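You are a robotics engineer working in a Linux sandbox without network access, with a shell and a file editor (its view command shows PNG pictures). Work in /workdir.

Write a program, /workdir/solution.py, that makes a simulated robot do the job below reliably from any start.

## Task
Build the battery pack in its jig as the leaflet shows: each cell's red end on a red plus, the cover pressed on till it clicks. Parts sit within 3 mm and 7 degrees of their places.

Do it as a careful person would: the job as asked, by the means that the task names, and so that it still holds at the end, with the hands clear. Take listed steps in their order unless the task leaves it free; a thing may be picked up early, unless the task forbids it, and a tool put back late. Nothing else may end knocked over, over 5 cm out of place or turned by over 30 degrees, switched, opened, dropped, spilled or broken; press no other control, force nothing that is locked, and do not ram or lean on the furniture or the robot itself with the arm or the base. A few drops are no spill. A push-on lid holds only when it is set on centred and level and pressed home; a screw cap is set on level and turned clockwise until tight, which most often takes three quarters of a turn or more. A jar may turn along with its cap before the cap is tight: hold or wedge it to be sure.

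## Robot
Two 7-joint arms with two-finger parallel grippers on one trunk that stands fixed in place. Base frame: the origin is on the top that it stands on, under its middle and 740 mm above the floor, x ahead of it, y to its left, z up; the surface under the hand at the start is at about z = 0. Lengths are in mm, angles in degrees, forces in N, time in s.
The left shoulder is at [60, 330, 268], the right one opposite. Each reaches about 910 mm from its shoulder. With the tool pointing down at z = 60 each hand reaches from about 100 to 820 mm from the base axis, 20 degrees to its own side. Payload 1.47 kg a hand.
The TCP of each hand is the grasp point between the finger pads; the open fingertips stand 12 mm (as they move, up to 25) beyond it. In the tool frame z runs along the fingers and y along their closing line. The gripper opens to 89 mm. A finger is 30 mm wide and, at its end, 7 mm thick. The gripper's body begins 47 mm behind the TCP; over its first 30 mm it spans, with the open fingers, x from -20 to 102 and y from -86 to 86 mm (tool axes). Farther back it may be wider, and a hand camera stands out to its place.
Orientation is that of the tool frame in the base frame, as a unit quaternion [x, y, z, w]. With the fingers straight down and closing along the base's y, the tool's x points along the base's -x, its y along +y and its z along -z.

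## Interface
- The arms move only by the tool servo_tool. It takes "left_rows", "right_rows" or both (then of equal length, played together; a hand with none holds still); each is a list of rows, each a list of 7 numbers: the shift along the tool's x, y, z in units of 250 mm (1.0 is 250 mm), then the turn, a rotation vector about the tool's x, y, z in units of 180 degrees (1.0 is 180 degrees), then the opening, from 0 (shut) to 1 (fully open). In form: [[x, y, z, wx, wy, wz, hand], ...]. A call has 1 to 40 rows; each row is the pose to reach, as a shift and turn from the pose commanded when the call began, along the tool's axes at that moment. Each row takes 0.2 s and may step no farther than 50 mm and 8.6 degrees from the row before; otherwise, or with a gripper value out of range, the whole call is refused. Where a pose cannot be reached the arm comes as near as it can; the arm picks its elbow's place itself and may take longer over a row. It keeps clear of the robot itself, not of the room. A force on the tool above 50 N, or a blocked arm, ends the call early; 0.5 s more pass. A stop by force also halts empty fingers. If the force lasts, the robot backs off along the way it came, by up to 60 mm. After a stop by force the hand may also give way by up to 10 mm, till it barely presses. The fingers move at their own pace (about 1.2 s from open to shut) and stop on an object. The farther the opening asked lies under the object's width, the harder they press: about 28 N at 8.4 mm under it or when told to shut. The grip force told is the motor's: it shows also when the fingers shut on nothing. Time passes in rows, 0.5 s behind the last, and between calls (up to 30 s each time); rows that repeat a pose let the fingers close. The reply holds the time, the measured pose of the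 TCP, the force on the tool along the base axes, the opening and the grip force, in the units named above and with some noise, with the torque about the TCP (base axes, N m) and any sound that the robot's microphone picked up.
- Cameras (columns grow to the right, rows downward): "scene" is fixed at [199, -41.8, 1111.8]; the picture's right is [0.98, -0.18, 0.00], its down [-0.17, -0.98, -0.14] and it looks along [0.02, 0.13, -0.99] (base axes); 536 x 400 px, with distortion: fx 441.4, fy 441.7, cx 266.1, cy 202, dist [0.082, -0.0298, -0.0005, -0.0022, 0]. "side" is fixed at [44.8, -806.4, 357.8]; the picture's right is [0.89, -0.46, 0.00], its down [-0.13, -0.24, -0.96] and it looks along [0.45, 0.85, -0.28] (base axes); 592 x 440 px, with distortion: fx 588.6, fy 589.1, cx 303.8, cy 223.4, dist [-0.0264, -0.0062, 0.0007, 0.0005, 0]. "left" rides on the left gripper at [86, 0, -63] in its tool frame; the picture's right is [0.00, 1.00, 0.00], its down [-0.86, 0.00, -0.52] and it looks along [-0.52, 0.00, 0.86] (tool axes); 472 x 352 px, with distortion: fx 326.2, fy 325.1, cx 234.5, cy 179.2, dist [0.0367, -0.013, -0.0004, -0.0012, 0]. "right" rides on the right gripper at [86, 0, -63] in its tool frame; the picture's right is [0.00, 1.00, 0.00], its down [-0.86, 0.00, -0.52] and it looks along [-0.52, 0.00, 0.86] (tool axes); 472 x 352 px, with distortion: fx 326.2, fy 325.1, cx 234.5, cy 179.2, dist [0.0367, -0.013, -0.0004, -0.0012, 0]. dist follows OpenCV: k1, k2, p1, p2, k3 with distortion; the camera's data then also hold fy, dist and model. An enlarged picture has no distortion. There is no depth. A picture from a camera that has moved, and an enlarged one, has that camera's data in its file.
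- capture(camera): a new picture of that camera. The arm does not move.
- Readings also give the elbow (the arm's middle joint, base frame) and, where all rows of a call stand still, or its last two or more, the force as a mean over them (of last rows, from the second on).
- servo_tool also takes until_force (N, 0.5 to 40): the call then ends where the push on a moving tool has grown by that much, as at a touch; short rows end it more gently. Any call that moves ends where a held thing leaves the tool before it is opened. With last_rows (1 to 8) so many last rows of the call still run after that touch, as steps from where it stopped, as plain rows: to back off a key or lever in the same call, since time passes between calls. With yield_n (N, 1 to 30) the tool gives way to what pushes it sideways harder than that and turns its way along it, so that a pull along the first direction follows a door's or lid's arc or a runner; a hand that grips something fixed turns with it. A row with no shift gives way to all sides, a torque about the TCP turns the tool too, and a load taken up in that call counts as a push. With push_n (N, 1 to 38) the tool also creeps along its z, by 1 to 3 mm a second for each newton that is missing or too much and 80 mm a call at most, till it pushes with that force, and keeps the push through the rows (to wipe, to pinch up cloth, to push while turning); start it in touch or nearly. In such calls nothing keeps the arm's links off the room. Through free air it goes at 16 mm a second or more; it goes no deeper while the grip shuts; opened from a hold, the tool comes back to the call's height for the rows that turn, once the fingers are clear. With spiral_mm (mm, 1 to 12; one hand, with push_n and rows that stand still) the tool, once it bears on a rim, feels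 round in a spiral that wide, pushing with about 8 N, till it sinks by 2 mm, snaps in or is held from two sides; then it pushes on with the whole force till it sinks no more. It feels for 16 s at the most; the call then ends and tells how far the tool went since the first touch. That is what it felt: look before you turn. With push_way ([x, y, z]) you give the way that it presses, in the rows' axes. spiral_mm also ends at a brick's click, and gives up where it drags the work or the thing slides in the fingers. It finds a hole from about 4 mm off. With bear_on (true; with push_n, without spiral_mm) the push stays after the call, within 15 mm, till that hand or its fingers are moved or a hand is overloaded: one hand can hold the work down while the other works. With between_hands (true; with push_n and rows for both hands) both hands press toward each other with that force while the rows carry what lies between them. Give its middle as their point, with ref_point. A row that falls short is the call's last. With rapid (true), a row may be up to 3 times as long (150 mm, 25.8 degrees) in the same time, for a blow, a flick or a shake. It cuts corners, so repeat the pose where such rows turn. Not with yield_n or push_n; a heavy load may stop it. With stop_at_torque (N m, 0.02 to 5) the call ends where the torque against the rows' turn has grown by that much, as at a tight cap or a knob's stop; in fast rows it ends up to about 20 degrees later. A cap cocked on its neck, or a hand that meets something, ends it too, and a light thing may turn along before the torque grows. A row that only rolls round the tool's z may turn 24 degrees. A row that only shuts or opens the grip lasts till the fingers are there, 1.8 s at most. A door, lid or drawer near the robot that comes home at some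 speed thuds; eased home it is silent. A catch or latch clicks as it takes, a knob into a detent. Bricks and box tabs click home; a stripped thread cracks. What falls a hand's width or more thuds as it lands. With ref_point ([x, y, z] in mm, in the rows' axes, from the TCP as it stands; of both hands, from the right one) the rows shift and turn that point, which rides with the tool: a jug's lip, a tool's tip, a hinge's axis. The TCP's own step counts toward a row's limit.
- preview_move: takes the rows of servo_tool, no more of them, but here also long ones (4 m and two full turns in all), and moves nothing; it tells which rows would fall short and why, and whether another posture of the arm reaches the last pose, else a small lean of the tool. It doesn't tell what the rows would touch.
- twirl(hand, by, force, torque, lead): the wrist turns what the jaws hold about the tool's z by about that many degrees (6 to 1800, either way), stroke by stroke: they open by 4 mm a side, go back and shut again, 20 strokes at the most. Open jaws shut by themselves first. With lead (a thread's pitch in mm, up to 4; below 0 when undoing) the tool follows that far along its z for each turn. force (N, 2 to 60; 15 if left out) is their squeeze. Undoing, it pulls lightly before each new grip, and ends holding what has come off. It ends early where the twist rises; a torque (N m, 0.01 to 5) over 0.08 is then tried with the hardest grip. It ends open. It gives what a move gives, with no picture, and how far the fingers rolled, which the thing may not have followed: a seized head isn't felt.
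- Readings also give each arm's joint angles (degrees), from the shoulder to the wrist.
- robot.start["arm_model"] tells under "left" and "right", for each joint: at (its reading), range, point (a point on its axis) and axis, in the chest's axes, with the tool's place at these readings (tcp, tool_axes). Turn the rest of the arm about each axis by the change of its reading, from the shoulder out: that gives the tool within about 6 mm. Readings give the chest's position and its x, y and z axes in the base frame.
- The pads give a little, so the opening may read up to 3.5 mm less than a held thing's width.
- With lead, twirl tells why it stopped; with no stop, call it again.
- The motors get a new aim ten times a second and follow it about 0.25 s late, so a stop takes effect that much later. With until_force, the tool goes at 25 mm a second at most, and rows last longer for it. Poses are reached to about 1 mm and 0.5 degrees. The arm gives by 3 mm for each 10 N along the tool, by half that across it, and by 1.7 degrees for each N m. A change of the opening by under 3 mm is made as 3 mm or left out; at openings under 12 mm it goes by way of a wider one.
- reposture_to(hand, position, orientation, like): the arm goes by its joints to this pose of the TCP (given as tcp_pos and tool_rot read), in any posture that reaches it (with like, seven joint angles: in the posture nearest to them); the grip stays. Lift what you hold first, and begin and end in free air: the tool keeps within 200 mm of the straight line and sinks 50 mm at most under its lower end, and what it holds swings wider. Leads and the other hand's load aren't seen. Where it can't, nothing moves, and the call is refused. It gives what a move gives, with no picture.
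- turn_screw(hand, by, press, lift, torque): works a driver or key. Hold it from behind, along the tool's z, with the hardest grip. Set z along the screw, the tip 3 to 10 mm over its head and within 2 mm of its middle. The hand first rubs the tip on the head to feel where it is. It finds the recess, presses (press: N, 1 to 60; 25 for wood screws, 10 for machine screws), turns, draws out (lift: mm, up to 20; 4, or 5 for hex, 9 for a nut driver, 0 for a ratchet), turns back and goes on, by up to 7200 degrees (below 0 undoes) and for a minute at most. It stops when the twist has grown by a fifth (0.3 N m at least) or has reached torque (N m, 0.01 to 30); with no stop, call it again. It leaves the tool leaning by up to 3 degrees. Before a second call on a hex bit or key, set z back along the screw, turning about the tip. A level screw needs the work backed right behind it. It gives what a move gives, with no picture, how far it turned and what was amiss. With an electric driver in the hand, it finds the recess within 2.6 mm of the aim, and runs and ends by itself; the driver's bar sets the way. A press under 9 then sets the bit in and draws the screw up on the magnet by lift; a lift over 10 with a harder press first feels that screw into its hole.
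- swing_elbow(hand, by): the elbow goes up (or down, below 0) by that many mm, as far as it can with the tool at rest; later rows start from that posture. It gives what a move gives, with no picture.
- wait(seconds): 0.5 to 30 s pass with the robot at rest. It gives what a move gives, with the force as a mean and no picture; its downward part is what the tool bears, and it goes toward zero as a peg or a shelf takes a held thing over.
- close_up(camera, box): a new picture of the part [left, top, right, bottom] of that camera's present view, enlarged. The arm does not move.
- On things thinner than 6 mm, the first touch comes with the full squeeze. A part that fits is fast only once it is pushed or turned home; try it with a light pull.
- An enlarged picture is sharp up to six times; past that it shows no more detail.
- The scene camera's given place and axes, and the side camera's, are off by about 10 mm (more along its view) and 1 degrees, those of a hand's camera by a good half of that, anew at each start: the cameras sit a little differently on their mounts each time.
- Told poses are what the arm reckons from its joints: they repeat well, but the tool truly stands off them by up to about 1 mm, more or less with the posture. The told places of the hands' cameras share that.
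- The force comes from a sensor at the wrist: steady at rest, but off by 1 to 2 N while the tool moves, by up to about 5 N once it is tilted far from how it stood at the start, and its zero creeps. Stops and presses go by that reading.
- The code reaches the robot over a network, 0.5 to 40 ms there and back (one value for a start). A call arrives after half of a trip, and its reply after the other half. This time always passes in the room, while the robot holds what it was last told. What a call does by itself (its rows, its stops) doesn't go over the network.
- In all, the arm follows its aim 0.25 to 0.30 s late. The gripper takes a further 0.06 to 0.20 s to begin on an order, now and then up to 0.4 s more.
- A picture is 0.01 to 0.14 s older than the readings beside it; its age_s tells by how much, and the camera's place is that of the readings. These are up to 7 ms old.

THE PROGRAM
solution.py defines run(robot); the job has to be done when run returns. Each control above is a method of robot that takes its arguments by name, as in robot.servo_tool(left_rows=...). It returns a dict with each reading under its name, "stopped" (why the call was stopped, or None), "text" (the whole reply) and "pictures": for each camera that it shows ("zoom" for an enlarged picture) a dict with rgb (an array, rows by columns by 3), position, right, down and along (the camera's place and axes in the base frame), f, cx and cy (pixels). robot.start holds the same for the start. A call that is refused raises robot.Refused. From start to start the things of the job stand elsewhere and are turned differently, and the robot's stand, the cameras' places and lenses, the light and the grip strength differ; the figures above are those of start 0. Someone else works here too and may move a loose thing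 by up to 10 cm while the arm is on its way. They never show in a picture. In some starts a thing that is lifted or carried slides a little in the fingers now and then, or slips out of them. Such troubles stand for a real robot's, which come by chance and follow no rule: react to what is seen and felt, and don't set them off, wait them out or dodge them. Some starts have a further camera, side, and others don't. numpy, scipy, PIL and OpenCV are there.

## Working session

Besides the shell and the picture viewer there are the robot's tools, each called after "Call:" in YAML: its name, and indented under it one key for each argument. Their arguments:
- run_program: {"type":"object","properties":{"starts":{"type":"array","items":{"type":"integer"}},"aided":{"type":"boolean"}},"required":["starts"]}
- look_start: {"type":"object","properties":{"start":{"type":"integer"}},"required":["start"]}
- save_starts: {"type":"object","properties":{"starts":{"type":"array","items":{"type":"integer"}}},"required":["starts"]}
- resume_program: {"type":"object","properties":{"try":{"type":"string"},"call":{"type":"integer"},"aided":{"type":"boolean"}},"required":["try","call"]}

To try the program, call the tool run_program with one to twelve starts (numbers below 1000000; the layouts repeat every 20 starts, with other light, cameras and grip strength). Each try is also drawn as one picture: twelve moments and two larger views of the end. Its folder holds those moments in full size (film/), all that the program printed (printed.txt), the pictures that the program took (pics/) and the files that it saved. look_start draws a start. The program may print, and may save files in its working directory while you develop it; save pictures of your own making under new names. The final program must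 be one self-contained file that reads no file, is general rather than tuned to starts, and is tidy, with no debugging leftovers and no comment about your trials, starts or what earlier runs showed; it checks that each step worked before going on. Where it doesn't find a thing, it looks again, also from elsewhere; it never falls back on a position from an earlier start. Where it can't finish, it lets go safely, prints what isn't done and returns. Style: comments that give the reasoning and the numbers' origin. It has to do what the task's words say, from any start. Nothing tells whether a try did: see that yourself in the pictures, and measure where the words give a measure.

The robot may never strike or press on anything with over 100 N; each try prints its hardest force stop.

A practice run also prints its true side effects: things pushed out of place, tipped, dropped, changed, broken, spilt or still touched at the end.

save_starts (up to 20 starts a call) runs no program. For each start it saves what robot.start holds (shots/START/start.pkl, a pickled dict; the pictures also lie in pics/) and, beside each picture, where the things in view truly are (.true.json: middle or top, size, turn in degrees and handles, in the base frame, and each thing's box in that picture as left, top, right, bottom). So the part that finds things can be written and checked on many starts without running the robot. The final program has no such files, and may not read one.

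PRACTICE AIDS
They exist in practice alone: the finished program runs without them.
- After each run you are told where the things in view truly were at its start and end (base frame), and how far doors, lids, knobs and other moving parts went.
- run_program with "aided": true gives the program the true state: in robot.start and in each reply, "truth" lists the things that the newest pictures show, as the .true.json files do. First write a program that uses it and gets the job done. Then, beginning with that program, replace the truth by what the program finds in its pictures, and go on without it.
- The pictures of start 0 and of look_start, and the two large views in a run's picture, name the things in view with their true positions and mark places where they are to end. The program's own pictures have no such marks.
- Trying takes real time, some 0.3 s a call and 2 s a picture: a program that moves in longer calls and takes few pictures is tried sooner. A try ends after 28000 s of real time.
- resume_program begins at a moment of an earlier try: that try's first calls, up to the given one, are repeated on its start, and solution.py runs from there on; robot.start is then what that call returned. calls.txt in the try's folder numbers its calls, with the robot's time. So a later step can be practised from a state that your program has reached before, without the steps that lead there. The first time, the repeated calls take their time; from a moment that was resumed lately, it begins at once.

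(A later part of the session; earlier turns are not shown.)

```bash
cd /workdir && wc -l src/*.py dev/*.py && cat dev/build.sh && cat src/10_head.py src/20_arm.py
```

```text
   100 src/10_head.py
   211 src/20_arm.py
   152 src/30_pictures.py
   302 src/40_parts.py
    82 src/50_jig.py
   127 src/60_room.py
   106 src/70_grips.py
   165 src/80_bench.py
   310 src/90_job.py
    58 dev/cal0.py
    16 dev/e1.py
    17 dev/e2.py
    12 dev/e3.py
    26 dev/e4.py
    38 dev/e5.py
    32 dev/e6.py
    19 dev/e7.py
    88 dev/harness.py
    73 dev/ik0.py
    24 dev/kin.py
    23 dev/lib.py
    70 dev/lib0.py
    17 dev/mont.py
     1 dev/only.py
    14 dev/t1.py
    32 dev/t2.py
    27 dev/t20.py
    10 dev/t21.py
    22 dev/t22.py
    24 dev/t23.py
    16 dev/t24.py
    15 dev/t25.py
     8 dev/t26.py
     7 dev/t3.py
     7 dev/t4.py
    17 dev/t5.py
    15 dev/t6.py
    12 dev/t7.py
    15 dev/t8.py
    15 dev/t9.py
    37 dev/tomo.py
    24 dev/tri.py
    29 dev/util.py
  2415 total
#!/bin/bash
# dev/build.sh ["{'strip':2}"] [extra.py]
cd /workdir && (cat src/*.py; echo; echo "_PLAN = ${1:-dict()}"; cat dev/harness.py $2) > solution.py && python3 -m py_compile solution.py && wc -l solution.py
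"""Builds the battery pack in its jig, in the leaflet's order.

Three cells, the two cells between them, two contact strips, the circuit board, the
release button, the cover.  The right arm does all of it with its own camera: the bench
stands in a corner, where the left arm has no room for its elbow.

Lengths are in mm, angles in degrees, forces in N; a pose is a 4 x 4 matrix.  Sizes of the
parts were triangulated from enlarged hand-camera pictures and are good to about 0.3 mm.
"""
import functools
import itertools
import math
from collections import namedtuple

import cv2
import numpy as np
from scipy.optimize import least_squares
from scipy.spatial import ConvexHull
from scipy.spatial.transform import Rotation


class Trouble(Exception):
    """A step went wrong, but may be tried again."""


# ----------------------------------------------------------------------------- geometry

def rot(axis, degrees):
    """Rotation matrix about 'x', 'y' or 'z'."""
    c, s = math.cos(math.radians(degrees)), math.sin(math.radians(degrees))
    return np.array({'x': [[1, 0, 0], [0, c, -s], [0, s, c]],
                     'y': [[c, 0, s], [0, 1, 0], [-s, 0, c]],
                     'z': [[c, -s, 0], [s, c, 0], [0, 0, 1]]}[axis], float)


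def pose(place=(0, 0, 0), turn=None):
    matrix = np.eye(4)
    matrix[:3, 3] = place
    if turn is not None:
        matrix[:3, :3] = turn
    return matrix


def inverse(matrix):
    return pose(-matrix[:3, :3].T @ matrix[:3, 3], matrix[:3, :3].T)


def carried(matrix, points):
    return np.asarray(points, float) @ matrix[:3, :3].T + matrix[:3, 3]


def raised(matrix, height):
    return pose((0, 0, height)) @ matrix


def nudge(six):
    """Pose from a shift and a rotation vector."""
    return pose(six[:3], Rotation.from_rotvec(six[3:], degrees=True).as_matrix())


def six_of(matrix):
    return np.r_[matrix[:3, 3], Rotation.from_matrix(matrix[:3, :3]).as_rotvec(degrees=True)]


def apart(first, second):
    """Distance and angle between two poses."""
    six = six_of(inverse(first) @ second)
    return np.linalg.norm(six[:3]), np.linalg.norm(six[3:])


def heading(matrix):
    return math.degrees(math.atan2(matrix[1, 0], matrix[0, 0]))


def slant(matrix):
    """Angle between a pose's z axis and the vertical."""
    return math.degrees(math.acos(min(1.0, abs(matrix[2, 2]))))


def wrap(degrees):
    return (degrees + 180) % 360 - 180


def unit(vector):
    return vector / np.linalg.norm(vector)


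def corners(low, high):
    return np.array(list(itertools.product(*zip(low, high))), float)


def bounds(points):
    return points.min(axis=0), points.max(axis=0)


def downward(yaw, pitch=0.0):
    """Tool turn with the fingers down and the camera looking toward the heading yaw;
    a pitch swings fingers and camera further that way."""
    return rot('z', yaw) @ rot('y', -pitch) @ np.diag([-1.0, 1.0, -1.0])


# ---------------------------------------------------------------------------------- arm

FULL_OPENING = 89.0


def tip_reach(opening):
    """How far the fingertips stand beyond the TCP.  They swing on links of 55 mm, which
    matches touches on the bench at nine openings to 0.3 mm."""
    return 25.2 - 55 + math.sqrt(55 ** 2 - ((opening - 18) / 2) ** 2)


def finger_boxes(opening):
    """Pads, their backing bars and the links, as (low, high) in the tool frame."""
    tip, half = tip_reach(opening), opening / 2
    boxes = []
    for x, inner, outer, back, front in ((16, 0, 6.2, 40, 0), (8, 6, 12.5, 40, 7), (14, 2, 20, 60, 36)):
        boxes.append(((-x, half + inner, tip - back), (x, half + outer, tip - front)))
        boxes.append(((-x, -half - outer, tip - back), (x, -half - inner, tip - front)))
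    return boxes


def hand_boxes(opening):
    """The gripper with its camera and the wrist, as (low, high) in the tool frame."""
    half = opening / 2
    return finger_boxes(opening) + [
        ((-10, -half - 42, -77), (10, half + 42, -50)),    # outer links
        ((-22, -50, -150), (22, 50, -47)),                 # body
        ((20, -22, -125), (102, 22, -47)),                 # camera
        ((-60, -16, -125), (-20, 16, -85)),                # the far end of its bracket
        ((-45, -45, -270), (45, 45, -150))]                # wrist


class Kinematics:
    """Closed form for this arm: three joints meet in the shoulder, two in the wrist, and
    the last axis stands beside the wrist.  The link sizes come from the robot's model."""

    def __init__(self, start, side):
        model = start['arm_model'][side]
        chest = pose(start['chest position'], np.array(start['chest axes']).T)
        moved, points, axes = chest, [], []
        for angle, point, axis in zip(model['at'], model['point'], model['axis']):
            points.append(carried(moved, point))
            axes.append(moved[:3, :3] @ axis)
            to_zero = nudge(np.r_[0, 0, 0, -angle * unit(np.array(axis))])
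            moved = moved @ pose(point) @ to_zero @ inverse(pose(point))
        self.shoulder = points[0]
        self.upper, self.fore = points[3] - points[0], points[4] - points[3]
        self.hand = carried(moved, model['tcp']) - points[4]
        self.signs = np.array([np.sign(axis[2 - k % 2]) for k, axis in enumerate(axes)])
        self.limits = np.array(model['range'])
        self.tool = np.diag([-1.0, -1.0, 1.0])      # the tool's axes with all joints at zero

    def forward(self, joints):
        """Tool pose, elbow and wrist."""
        q = joints * self.signs
        turn = rot('z', q[0]) @ rot('y', q[1]) @ rot('z', q[2])
        elbow = self.shoulder + turn @ self.upper
        turn = turn @ rot('y', q[3])
        wrist = elbow + turn @ self.fore
        turn = turn @ rot('z', q[4]) @ rot('y', q[5])
        return pose(wrist + turn @ self.hand, turn @ rot('z', q[6]) @ self.tool), elbow, wrist

    def postures(self, tool):
        """Joint angles that reach a tool pose, for every 4 degrees of the last joint."""
        def frame(first, second):
            normal = unit(np.cross(first, second))
            return np.c_[unit(first), normal, np.cross(unit(first), normal)]

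        def angle(sine, cosine):
            return math.degrees(math.atan2(sine, cosine))

        a, b = np.linalg.norm(self.upper), np.linalg.norm(self.fore)
        straight = angle(*self.upper[::2]) - angle(*self.fore[::2])
        outward = self.tool.T @ tool[:3, :3].T @ np.r_[tool[:2, 3] - self.shoulder[:2], 0]
        flat = -angle(outward[1], outward[0])      # puts the whole arm into one upright plane
        found = []
        for q7 in np.arange(flat % 4 - 176, 176, 4):
            wrist_turn = tool[:3, :3] @ self.tool @ rot('z', -q7)
            span = tool[:3, 3] - wrist_turn @ self.hand - self.shoulder
            bend = (span @ span - a * a - b * b) / (2 * a * b)
            if abs(bend) > 1:
                continue
            q4 = straight + math.degrees(math.acos(bend))
            own_span, own_axis = self.upper + rot('y', q4) @ self.fore, rot('y', q4)[:, 2]
            # The forearm's axis lies on a cone about the span, and square to joint 6.
            along, hinge = unit(span), wrist_turn[:, 1]
            cone = own_axis @ unit(own_span)
            across = hinge - (hinge @ along) * along
            share = -cone * (hinge @ along) / (math.sqrt(1 - cone ** 2) * np.linalg.norm(across) + 1e-9)
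            if abs(share) > 1:
                continue
            for sign in (1, -1):
                aside = share * unit(across) + sign * math.sqrt(1 - share ** 2) * np.cross(along, unit(across))
                turn = frame(along, aside) @ frame(own_span, own_axis).T
                rest = (turn @ rot('y', q4)).T @ wrist_turn
                q5, q6 = angle(-rest[0, 1], rest[1, 1]), angle(-rest[2, 0], rest[2, 2])
                q1, q3 = angle(turn[1, 2], turn[0, 2]), angle(turn[2, 1], -turn[2, 0])
                q2 = angle(math.hypot(turn[0, 2], turn[1, 2]), turn[2, 2])
                for shoulder in ((q1, q2, q3), (wrap(q1 + 180), -q2, wrap(q3 + 180))):
                    joints = np.array([*shoulder, q4, q5, q6, q7]) * self.signs
                    if self.margins(joints).min() > 2:
                        found.append(joints)
        return found

    def margins(self, joints):
        return np.minimum(joints - self.limits[:, 0], self.limits[:, 1] - joints)


class Arm:
    """One arm: keeps the commanded pose, from which the rows of a call are counted."""

    def __init__(self, robot, side):
        self.robot, self.side = robot, side
        self.kinematics = Kinematics(robot.start, side)
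        self.held_width, self.clicked = None, False
        self.read(robot.start)
        self.aim, self.aim_opening = self.tool, FULL_OPENING

    def read(self, reply):
        side = self.side
        self.reply = reply
        self.tool = pose(reply[side + '_tcp_pos'], Rotation.from_quat(reply[side + '_tool_rot']).as_matrix())
        self.joints = np.array(reply[side + '_joint angles'], float)
        self.force = np.array(reply[side + '_force'], float)
        self.opening = float(reply[side + '_gripper_width'])
        self.clicked |= any(sound in str(reply.get('heard')) for sound in ('snap', 'click'))

    def row(self, goal):
        six = six_of(inverse(self.aim) @ goal) / (250, 250, 250, 180, 180, 180)
        return [*six.tolist(), self.aim_opening / FULL_OPENING]

    def rows_to(self, goal, step):
        six = six_of(inverse(self.aim) @ goal)
        count = max(1, math.ceil(np.linalg.norm(six[:3]) / step), math.ceil(np.linalg.norm(six[3:]) / 8))
        return [self.row(self.aim @ nudge(six * k / count)) for k in range(1, count + 1)]

    def servo(self, rows, **options):
        self.read(self.robot.servo_tool(**{self.side + '_rows': rows}, **options))
        self.check_load()

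    def check_load(self):
        """Fingers that shut on by themselves have lost what they held."""
        if self.held_width and (self.opening < self.held_width - 1.6 or 'left the tool' in self.reply['text']):
            self.aim, self.held_width = self.tool, None
            raise Trouble('it slipped out of the fingers')

    def line(self, goal, step=30.0, until=None):
        """Straight move, step mm a row; until is the push that ends it.  True on arrival."""
        origin = self.aim
        step = max(step, apart(origin, goal)[0] / 39)
        self.servo(self.rows_to(goal, step), **({'until_force': until} if until else {}))
        distance, angle = apart(self.tool, goal)
        stopped = self.reply['stopped'] or ''
        if not stopped and distance < 3 and angle < 2:      # thrice the arm's stated scatter
            self.aim = goal
            return True
        self.aim = self.tool
        if "on the row's line" in stopped:
            way = six_of(inverse(origin) @ goal)
            got = six_of(inverse(origin) @ self.tool)[:3] @ way[:3] / max(way[:3] @ way[:3], 1e-6)
            self.aim = origin @ nudge(way * got)
        return False

    def can_reach(self, goal):
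        """Asks the robot whether a straight move would be cut short by a limit or its own body."""
        reply = self.robot.preview_move(**{self.side + '_rows': self.rows_to(goal, 20)})
        return 'would fall short' not in reply['text']

    def set_opening(self, opening):
        self.aim_opening, self.held_width = float(np.clip(opening, 0, FULL_OPENING)), None
        self.servo([self.row(self.aim)])

    def jump(self, joints):
        """Moves along the straight line in joint space.  False if the robot refuses."""
        goal = self.kinematics.forward(joints)[0]
        try:
            self.read(self.robot.reposture_to(
                hand=self.side, position=goal[:3, 3].tolist(), like=joints.tolist(),
                orientation=Rotation.from_matrix(goal[:3, :3]).as_quat().tolist()))
        except self.robot.Refused:
            return False
        self.aim = goal
        self.check_load()
        if self.reply['stopped']:
            self.aim = self.tool
            raise Trouble('the move was stopped: ' + self.reply['stopped'])
        return True

    def glide(self, joints):
        """The same way at 75 mm/s, so that a load which slips out is not flung.  False if it falls short."""
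        def tools(count):
            return [self.kinematics.forward(q)[0] for q in np.linspace(self.joints, joints, count + 1)]

        strides = np.array([apart(*pair) for pair in itertools.pairwise(tools(20))]).max(axis=0) * 20
        path = tools(math.ceil(max(strides / (15, 7))) + 1)[1:]
        for first in range(0, len(path), 24):      # under half a turn a call
            self.servo([self.row(tool) for tool in path[first:first + 24]])
            self.aim = path[first:first + 24][-1]
            if self.reply['stopped']:
                self.aim = self.tool
                raise Trouble('the move was stopped: ' + self.reply['stopped'])
            if apart(self.tool, self.aim)[0] > 5:
                self.aim = self.tool
                return False
        return True

    def rest(self, seconds=0.5):
        self.read(self.robot.wait(seconds=seconds))
        self.check_load()
```

```bash
cd /workdir && cat src/30_pictures.py src/40_parts.py
```

```text
# ----------------------------------------------------------------------------- pictures

def ramp(value, low, high):
    return np.clip((value - low) / (high - low), 0, 1)


# Colours go by the shares of red, green and blue after balancing on the leaflet's paper,
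# so shade does not matter, and by light: brightness as a multiple of the bench's.
# Each ramp lies midway between the thing and its neighbours:
#   bench .285 .33 .385    wood .42 .34 .24    red .60 .21 .19    strip .46 .40 .14
#   cell  .23  .48 .29     board .26 .43 .31   cover .23 .38 .39, in glare .30 .35 .35
COLOURS = {
    'red': lambda r, g, b, light: ramp(r - g, .13, .27),
    'green': lambda r, g, b, light: np.minimum(ramp(g - b, .0, .06), ramp(g - r, .0, .10)),
    'teal': lambda r, g, b, light: np.minimum.reduce(
        [ramp(g, .336, .358), ramp(b - r, .0, .04), ramp(b - g, -.06, -.03)]),
    'yellow': lambda r, g, b, light: np.minimum(ramp(g - b, .13, .21), ramp(r - g, -.08, -.02)),
    'wood': lambda r, g, b, light: np.minimum(ramp(r - b, .06, .12), ramp(r - g, .2, .15)),
    'bench': lambda r, g, b, light: np.minimum(ramp(b - r, .04, .06), ramp(g, .35, .34)),
    'white': lambda r, g, b, light: np.minimum.reduce(
        [ramp(light, 1.1, 1.4), ramp(r - g, -.035, -.02), ramp(r - b, .12, .09)]),
    'dark': lambda r, g, b, light: ramp(light, .65, .4),
}


class View:
    """A picture of the hand camera, with the tool pose and the opening it was taken at."""

    def __init__(self, picture, eye):
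        self.eye, self.rgb = eye, picture['rgb']
        self.tool, self.opening = eye.arm.tool, eye.arm.opening
        self.lens = np.array([[picture['f'], 0, picture['cx']],
                              [0, picture.get('fy', picture['f']), picture['cy']], [0, 0, 1]], float)
        self.distortion = np.array(picture.get('dist', np.zeros(5)), float)
        self.size = np.array(self.rgb.shape[1::-1])
        self.colours, self.layers = {}, {}

    @property
    def camera(self):
        return self.tool @ self.eye.mount

    def project(self, points):
        seen = carried(inverse(self.camera), points)
        x, y = (seen[:, :2] / np.maximum(seen[:, 2:], 1)).T
        k1, k2, p1, p2, _ = self.distortion
        square = np.minimum(x * x + y * y, 1.2)      # the lens model holds only within the picture
        swell = 1 + k1 * square + k2 * square ** 2
        bent = np.c_[x * swell + 2 * p1 * x * y + p2 * (square + 2 * x * x),
                     y * swell + 2 * p2 * x * y + p1 * (square + 2 * y * y)]
        return bent * self.lens.diagonal()[:2] + self.lens[:2, 2]

    def at_height(self, pixels, height):
        """Where the rays through these pixels meet a level plane."""
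        flat = cv2.undistortPoints(np.array(pixels, float).reshape(-1, 1, 2), self.lens, self.distortion)[:, 0]
        camera = self.camera
        rays = np.c_[flat, np.ones(len(flat))] @ camera[:3, :3].T
        return camera[:3, 3] + rays * (height - camera[2, 3]) / rays[:, 2:]

    def scale(self, points):
        """Pixels to the millimetre at these points."""
        return self.lens[0, 0] / np.maximum(carried(inverse(self.camera), points)[:, 2], 1)

    def shows(self, points, margin=3):
        """Which points lie in the picture and not behind a finger."""
        pixels = self.project(points)
        shown = ((pixels > margin) & (pixels < self.size - 1 - margin)).all(axis=1)
        origin = self.eye.mount[:3, 3]
        rays = carried(inverse(self.tool), points) - origin + 1e-9
        for box in finger_boxes(self.opening - .5):
            hits = (np.array(box)[:, None] - origin) / rays
            enter, leave = hits.min(axis=0).max(axis=1), hits.max(axis=0).min(axis=1)
            shown &= (enter > leave) | (enter > 1)
        return shown

    def colour(self, names):
        """How much each pixel looks like one of the named colours, from 0 to 1."""
        if names not in self.colours:
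            rgb = cv2.GaussianBlur(self.rgb.astype(np.float32), (0, 0), 0.7) * self.eye.gains
            total = rgb.sum(axis=2) + 15      # pulls the noisy hue of near black toward grey
            shares = (rgb.transpose(2, 0, 1) + 5) / total
            bench = total[COLOURS['bench'](*shares, 1) > .5]
            level = np.median(bench) if bench.size > total.size / 20 else 300      # usual exposure
            scores = [COLOURS[name](*shares, total / level) for name in names.split()]
            self.colours[names] = np.minimum(sum(scores), 1).astype(np.float32)
        return self.colours[names]

    def sample(self, image, pixels):
        pixels = np.atleast_3d(np.asarray(pixels, np.float32).T).T
        return cv2.remap(image, pixels[..., 0], pixels[..., 1], cv2.INTER_LINEAR, borderMode=cv2.BORDER_REPLICATE)

    def drawn(self, solids):
        """Mask of convex solids given by their corners in the base frame."""
        mask = np.zeros(self.size[::-1], np.uint8)
        for solid in solids:
            hull = cv2.convexHull(np.int32(np.clip(self.project(solid), -3000, 3000) * 16))
            cv2.fillConvexPoly(mask, hull, 1, shift=4)
        return mask > 0

    def hidden(self):
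        """Mask of the fingers and of the leaflets, whose pictures show the parts too."""
        ahead = [wedge[carried(inverse(self.camera), wedge)[:, 2] > 30] for wedge in self.eye.leaflets]
        fingers = [carried(self.tool, corners(*box)) for box in finger_boxes(self.opening)]
        return self.drawn(fingers + [points for points in ahead if len(points)])

    def blobs(self, mask, height):
        """The patches of a mask: each with its middle on a level plane and its area in mm2."""
        _, labels, stats, middles = cv2.connectedComponentsWithStats(mask.astype(np.uint8))
        for label in np.flatnonzero(stats[1:, cv2.CC_STAT_AREA] >= 12) + 1:
            middle = self.at_height(middles[label], height)
            yield labels == label, middle[0], stats[label, cv2.CC_STAT_AREA] / self.scale(middle)[0] ** 2


class Eye:
    """The hand camera: its true place on the tool and its colour balance."""

    def __init__(self, robot, arm):
        self.robot, self.arm = robot, arm
        picture = robot.start['pictures'][arm.side]
        axes = Rotation.from_matrix(np.array([picture[name] for name in ('right', 'down', 'along')]).T)
        self.told_mount = inverse(arm.tool) @ pose(picture['position'], axes.as_matrix())
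        self.mount, self.gains = self.told_mount, np.ones(3, np.float32)
        self.leaflets = []          # as clouds of points
        self.jig = None, 0.0        # the shell's rim, and the height to which it is filled
        self.packed = []            # the parts that are in, each with its pose
        self.whole = View(picture, self)

    def look(self, points=None, margin=8):
        """A picture, enlarged on these points and a margin in mm if they are given."""
        self.arm.rest()      # a picture lags the readings, so the arm has to stand
        if points is None:
            picture = self.robot.capture(camera=self.arm.side)['pictures'][self.arm.side]
        else:
            self.whole.tool = self.arm.tool
            pixels, size = self.whole.project(points), self.whole.size
            rim = margin * self.whole.scale(points).max()
            low, high = np.clip([pixels.min(axis=0) - rim, pixels.max(axis=0) + rim], 0, size)
            half = size / 2 * max(((high - low) / size).max(), 1 / 6)      # sharp up to six times
            middle = np.clip((low + high) / 2, half, size - half)
            box = [int(edge) for edge in np.r_[middle - half, middle + half]]
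            picture = self.robot.close_up(camera=self.arm.side, box=box)['pictures']['zoom']
        return View(picture, self)

    def balance(self, views):
        """The brightest fiftieth of the bench's pictures is the leaflet's white paper."""
        pixels = np.vstack([view.rgb.reshape(-1, 3) for view in views])
        pixels = pixels[pixels.max(axis=1) < 250]
        darkest = pixels.min(axis=1)
        white = np.median(pixels[darkest >= np.percentile(darkest, 98)], axis=0)
        self.gains = np.float32(white.mean() / white)


# -------------------------------------------------------------------------------- parts

def slab(half_x, half_y, heights, radius=0.0, x=0.0):
    """Corners of a level block with rounded upright edges."""
    arc = [(half_x - radius + radius * math.cos(a), half_y - radius + radius * math.sin(a))
           for a in np.linspace(0, math.pi / 2, 4 if radius else 1)]
    return np.array([(x + u * sx, v * sy, z) for u, v in arc for sx in (1, -1) for sy in (1, -1) for z in heights])


def barrel(rings):
    """Corners of a round body along y, from (y, radius) pairs."""
    return np.array([(radius * math.cos(a), y, radius * math.sin(a))
                     for y, radius in rings for a in np.linspace(0, 2 * math.pi, 32, endpoint=False)])


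def lattice(low, high, spacing):
    """Points that fill a box."""
    axes = [np.linspace(a, b, 1 + math.ceil((b - a) / spacing)) for a, b in zip(low, high)]
    return np.stack(np.meshgrid(*axes), axis=-1).reshape(-1, 3)


def filling(solid, spacing):
    """Points that fill a convex solid."""
    points, faces = lattice(*bounds(solid), spacing), ConvexHull(solid).equations
    return np.vstack([solid, points[(points @ faces[:, :3].T + faces[:, 3]).max(axis=1) < .3]])


class Part:
    """A kind of part.  Its solids are convex and make up its outline; the patch, of another
    colour, tells its ends apart; rests are the poses it may lie in, apart from its heading,
    the usual one first."""

    def __init__(self, name, colour, solids, rests, patch=None, patch_colour=None):
        self.name, self.colour, self.solids, self.rests = name, colour, solids, rests
        self.patches, self.patch_colour = [] if patch is None else [patch], patch_colour
        self.outlined = solids + self.patches * (patch_colour == 'white')      # only white is told sharply
        self.low, self.high = bounds(np.vstack(solids + self.patches))
        self.middle = (self.low + self.high) / 2
        self.box = corners(self.low, self.high)
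        spacing = 3 if min(self.high - self.low) < 30 else 5      # both finer than a fingertip
        self.bulk = np.vstack([filling(solid, spacing) for solid in solids + self.patches])


CELL = Part('cell', 'green red', [barrel([(-32.5, 8.6), (-31.7, 9.3), (31.7, 9.3), (32.5, 8.6)])],
            rests=[pose((0, 0, 15.3)), pose((0, 0, 9.3))],      # in the rack, on the bench
            patch=barrel([(18.8, 9.3), (32.5, 9.3)]), patch_colour='red')
STRIP = Part('contact strip', 'yellow', [slab(53, 1.2, (0, 19)), slab(13, 1.2, (18, 32))],
             rests=[pose((0, 0, 4)), pose((0, 16, 1.6), rot('x', 90))])      # in the stand, flat
BOARD = Part('circuit board', 'green', [slab(61.7, 28, (0, 2))], rests=[pose()],
             patch=slab(15, 17, (2, 13), x=23.5), patch_colour='white')
BUTTON = Part('release button', 'red', [np.vstack([slab(6, 13, (0, 42)), slab(3, 10, (46,))])],
              rests=[pose(), pose((-23, 0, 6), rot('y', 90)), pose((0, 23, 13), rot('x', 90))])
COVER = Part('cover', 'teal', [np.vstack([slab(76, 43.5, (0, 27), 5), slab(73, 40.5, (30,), 4)]),
                               slab(48, 23.2, (30, 42), x=8)],
             rests=[pose()], patch=slab(8, 15.2, (29.8, 30), x=-60.4), patch_colour='dark red')


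def covers(points, point, margin=0):
    """Whether a point lies over or under the solid that these points span."""
    hull = cv2.convexHull(np.float32(points[:, :2]))
    return cv2.pointPolygonTest(hull, (float(point[0]), float(point[1])), True) > -margin


def sunk(part, place, view):
    """The height below which a part is hidden by what it stands in."""
    rim, level = view.eye.jig
    if rim is not None and covers(rim, carried(place, part.middle)):
        return level
    return 14.0 if part is STRIP and slant(place) < 30 else -np.inf      # the rails of the stand


def outline(part, place, view):
    """Points, 2 mm apart, on the visible border of the part's colour, and for each the
    direction in the picture that leads out of it."""
    shapes = part.outlined
    flats = [np.float32(view.project(carried(place, shape))) for shape in shapes]
    hulls = [cv2.convexHull(flat, returnPoints=False)[:, 0] for flat in flats]
    points, normals = [], []
    for k, (shape, flat, hull) in enumerate(zip(shapes, flats, hulls)):
        inward = k == len(part.solids)
        for a, b in zip(hull, np.roll(hull, -1)):
            count = max(1, round(np.linalg.norm(shape[b] - shape[a]) / 2))
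            edge = shape[a] + np.outer((np.arange(count) + .5) / count, shape[b] - shape[a])
            normal = unit(np.array([flat[b, 1] - flat[a, 1], flat[a, 0] - flat[b, 0]]) + 1e-9)
            for point, pixel in zip(edge, view.project(carried(place, edge)) + normal):
                if inward == any(cv2.pointPolygonTest(flats[other][hulls[other]], tuple(pixel), False) > 0
                                 for other in range(len(shapes)) if other != k):
                    points.append(point)
                    normals.append(-normal if inward else normal)
    points, normals = np.array(points), np.array(normals)
    placed = carried(place, points)
    shown = view.shows(placed) & (placed[:, 2] > sunk(part, place, view))
    return points[shown], normals[shown]


def edges(part, place, view, reach):
    """Searches across the outline, reach mm either way, for where the part's colour ends.
    Gives the points, their normals, the pixels found and whether an edge was there."""
    points, normals = outline(part, place, view)
    if not len(points):
        return points, normals, normals, np.zeros(0, bool)
    pixels = view.project(carried(place, points))
    scale = view.scale(carried(place, [part.middle]))[0]
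    span, width = max(4, round(2 * reach * scale)), max(4, round(1.4 * scale))      # in half pixels
    steps = np.arange(-span - width + .5, span + width) / 2
    profiles = view.sample(view.colour(part.colour), pixels[:, None] + steps[:, None] * normals[:, None])
    sums = np.pad(profiles.cumsum(axis=1), ((0, 0), (1, 0)))
    falls = (2 * sums[:, width:-width] - sums[:, :-2 * width] - sums[:, 2 * width:]) / width
    shifts = np.arange(-span, span + 1)
    best = (falls * (1 - .3 * (shifts / span) ** 2)).argmax(axis=1)
    pixels = pixels + shifts[best][:, None] / 2 * normals
    # Blur carries a hue outward onto dark ground, so the edge is put where the plain
    # colour is midway between its two sides, 3 pixels off.
    steps = np.arange(-7.5, 8) / 2
    for _ in range(2):
        across = view.sample(np.float32(view.rgb), pixels[:, None] + steps[:, None] * normals[:, None])
        inner, outer = across[:, :3].mean(axis=1, keepdims=True), across[:, -3:].mean(axis=1, keepdims=True)
        share = ((across - outer) * (inner - outer)).sum(axis=2) / (((inner - outer) ** 2).sum(axis=2) + 1)
        pixels = pixels + np.clip((np.clip(share, 0, 1) - .5).sum(axis=1) / 2, -1, 1)[:, None] * normals
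    return points, normals, pixels, falls.max(axis=1) > .3


def fit(part, views, guess, spread, frame=None, reaches=(6, 4, 2, 1.2, 1.2)):
    """Moves a part's outline onto its edges in the pictures.  spread says how far the guess
    may be off along and about the axes of frame (the base if none).  Gives the pose and
    the share of the outline that then lies on an edge."""
    frame = pose(carried(guess, part.middle)) if frame is None else frame
    local = inverse(frame) @ guess
    six, spread = np.zeros(6), np.array(spread, float)

    def misses(values, found):
        place = frame @ nudge(values) @ local
        return np.concatenate([((view.project(carried(place, points)) - pixels) * normals).sum(axis=1)
                               / view.scale(carried(place, points))
                               for view, (points, normals, pixels, _) in zip(views, found)])

    for reach in reaches:
        found = [edges(part, frame @ nudge(six) @ local, view, reach) for view in views]
        there = np.concatenate([entry[3] for entry in found])
        if there.sum() < 6:
            return guess, 0.0
        for _ in range(3):
            miss = misses(six, found)
            slopes = np.array([misses(six + step, found) - miss for step in np.eye(6) * .05]).T / .05
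            # An edge is good to about 0.3 mm; neighbouring points err together.
            weights = there / (1 + (miss / (reach / 3)) ** 2) ** 2 / .3 ** 2 / max(1, there.sum() / 40)
            normal = slopes.T @ (slopes * weights[:, None]) + np.diag(spread ** -2)
            six -= np.linalg.solve(normal, slopes.T @ (weights * miss) + six / spread ** 2)
    place = frame @ nudge(six) @ local
    near = max(.4 * reaches[-1], 1 / views[0].scale(carried(place, [part.middle]))[0])
    return place, (there & (abs(misses(six, found)) < near)).mean()


def grown(mask, pixels):
    return cv2.dilate(np.uint8(mask), np.ones((1 + 2 * round(pixels),) * 2)) > 0


def stencils(part, place, view):
    """Where a picture would show the part's plain colour, its patch, and 4 mm around it."""
    least = (-np.inf, -np.inf, sunk(part, place, view))
    body, patch = (view.drawn([np.maximum(carried(place, shape), least) for shape in shapes])
                   for shapes in (part.solids, part.patches))
    whole = body | patch
    return np.dstack([body & ~patch, patch, grown(whole, 4 * view.scale(carried(place, [part.middle]))[0]) & ~whole])


def evidence(part, view):
    """How well each pixel suits each of the three stencils.  A hidden one suits half, and so
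    does a colour that a packed part of the same kind would show there anyway."""
    if part not in view.layers:
        own = view.colour(part.colour)
        marked = view.colour(part.patch_colour) if part.patches else 0 * own
        layers, known = np.dstack([own * (1 - marked), marked, 1 - own]), np.zeros((*own.shape, 2), bool)
        for place in (place for kind, place in view.eye.packed if kind is part):
            known |= grown(stencils(part, place, view)[..., :2], 1.5 * view.scale(place[None, :3, 3])[0])
        layers[..., 2] += (layers[..., :2] * known).sum(axis=2)
        layers[..., :2] *= 1 - .45 * known
        layers[view.hidden] = .5
        view.layers[part] = layers
    return view.layers[part]


def likeness(part, place, view):
    """How much a picture looks like the part at this place, up to 1.  A missing patch or more
    of its colour all round makes it something else; what is out of sight counts half."""
    masks = stencils(part, place, view)
    plain, patch, clear = ((evidence(part, view) * masks).sum(axis=(0, 1)) + .5) / (masks.sum(axis=(0, 1)) + 1)
    seen = view.shows(carried(place, part.box)).mean()
    return plain * (.3 + .7 * patch if part.patches else 1) * (.3 + .7 * clear) * (.6 + .4 * seen)


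def match(part, rest, view, layers, blob, slack):
    """The pose, lying like rest, whose stencils suit a blob best: tried every 10 degrees, with
    its middle up to slack pixels outside the blob."""
    x, y, width, height = np.add(cv2.boundingRect(np.uint8(blob)), (-slack, -slack, 2 * slack, 2 * slack))
    middle, pixel = carried(rest, part.middle), np.array([x + width // 2, y + height // 2])
    ground, best = view.at_height(pixel, middle[2])[0], (-1, None)
    for yaw in range(0, 360, 10):
        turned = pose(turn=rot('z', yaw)) @ pose(-middle) @ rest
        masks = stencils(part, pose(ground) @ turned, view)
        left, top, across, down = cv2.boundingRect(np.uint8(masks.any(axis=2)))
        if not across:
            continue
        kernel = masks[top:top + down, left:left + across]
        kernel = np.float32(kernel * (1, .5, .7) / (kernel.sum(axis=(0, 1)) + 1))
        corner = np.array([x + left, y + top]) - pixel
        window = cv2.warpAffine(layers, np.c_[np.eye(2), -corner], (width + across - 1, height + down - 1),
                                flags=cv2.INTER_NEAREST, borderValue=(.5, .5, .5))
        _, score, _, (u, v) = cv2.minMaxLoc(cv2.matchTemplate(window, kernel, cv2.TM_CCORR))
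        if score > best[0]:
            best = score, pose(view.at_height((x + u, y + v), middle[2])[0]) @ turned
    return best[1]


def sightings(part, view):
    """Poses in which a picture shows this kind of part, each with a score up to 1.  Parts that
    touch make one blob, so each find is rubbed out and the rest is searched again."""
    layers, sides, found = evidence(part, view).copy(), np.sort(part.high - part.low), []
    mask = cv2.morphologyEx(np.uint8(layers[..., 2] < .5), cv2.MORPH_CLOSE, np.ones((5, 5)))      # labels, discs
    blobs, rim = list(view.blobs(mask, 10)), view.eye.jig[0]
    while blobs:
        blob, middle, area = blobs.pop()
        if not max(120, .25 * sides[0] * sides[1]) < area < 10 * sides[1] * sides[2]:
            continue
        rests, slack = part.rests[:1] if part is CELL else part.rests, 0
        if rim is not None and covers(rim, middle, 10):      # in the shell or on the pack, and only part of it may show
            rests = [raised(rest, height) for rest in rests for height in (7, 26)]
            slack = round(20 * view.scale([middle])[0])
        tries = []
        for rest in rests:
            place, support = fit(part, [view], match(part, rest, view, layers, blob, slack),
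                                 (10, 10, .05, .05, .05, 8), reaches=(6, 4, 3, 2))
            tries.append((likeness(part, place, view) * (.7 + .3 * support), place))
        score, place = max(tries, key=lambda entry: entry[0])
        explained = stencils(part, place, view)[..., :2].any(axis=2)
        if score > .3 and (explained & blob).sum() > .4 * min(explained.sum(), blob.sum()):
            found += tries
            layers[explained] = 0, 0, 1
            blobs += view.blobs(cv2.morphologyEx(np.uint8(blob & ~explained), cv2.MORPH_OPEN, np.ones((5, 5))), 10)
    return found


def levelled(part, place):
    """A cell looks the same however it has rolled: its pose with the x axis level."""
    if part is not CELL:
        return place
    across = unit(np.cross(place[:3, 1], (0, 0, 1)))
    return pose(place[:3, 3], np.c_[across, place[:3, 1], np.cross(across, place[:3, 1])])


def twins(part, place):
    """The poses in which a part looks the same."""
    return [place, place @ pose(turn=rot('z', 180))] if part in (STRIP, BUTTON) else [place]


def alike(part, first, second, distance, angle):
    """Whether two poses of a part agree within a distance and an angle."""
    middle = pose(part.middle)
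    return any(np.less(apart(levelled(part, twin) @ middle, second @ middle), (distance, angle)).all()
               for twin in twins(part, first))


def climb(part, views, place):
    """Shifts and tilts a pose in shrinking steps for as long as the pictures look more like it."""
    middle, best = pose(part.middle), sum(likeness(part, place, view) for view in views)
    steps = np.diag([6, 6, 6, 20, 0 if part is CELL else 20, 20])
    for size in (1, 1, .5, .5, .25):
        for step in np.vstack([steps, -steps]) * size:
            moved = place @ middle @ nudge(step) @ inverse(middle)
            score = sum(likeness(part, moved, view) for view in views)
            if score > best + .002:
                best, place = score, moved
    return levelled(part, place)


def settle(part, views, guess, thorough=False):
    """A part's score and whole pose from pictures of two sides.  It may lie on something, so it
    is first tried at other heights along the first line of sight, and if thorough, tilted too."""
    def rated(place, support):
        return np.mean([likeness(part, place, view) for view in views]) * (.5 + .5 * support), place

    ray = views[0].camera[:3, 3] - carried(guess, part.middle)
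    heights = (0, -6, 6, -12, 12, -18, 18, 24, 30, 36) if len(views) > 1 else (0,)
    place = max((pose(ray / ray[2] * height) @ guess for height in heights),
                key=lambda place: likeness(part, place, views[-1]) - .002 * abs(place[2, 3] - guess[2, 3]))
    if thorough:
        place = climb(part, views, place)
    spread = (6, 6, 6, 10, .01 if part is CELL else 10, 8)
    place, support = fit(part, views, place, spread, place @ pose(part.middle), reaches=(8, 6, 4, 3, 2.5, 2.5))
    score, place = rated(levelled(part, place), support)
    middle = carried(place, part.middle)
    for rest in (twin for rest in part.rests for twin in twins(part, rest)):
        # A pose within the fit's scatter of a rest is that rest, unless it then looks worse.
        turn, usual = place[:3, :3] @ rest[:3, :3].T, carried(rest, part.middle)
        if turn[2, 2] > math.cos(math.radians(5)) and abs(middle[2] - usual[2]) < 2.9:
            flat = pose((*middle[:2], usual[2]), rot('z', heading(turn))) @ pose(-usual) @ rest
            resting = rated(*fit(part, views, flat, (3, 3, .05, .05, .05, 5), reaches=(3, 2.5, 2.5)))
            if resting[0] > score - .06:
                return resting
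    return score, place
```

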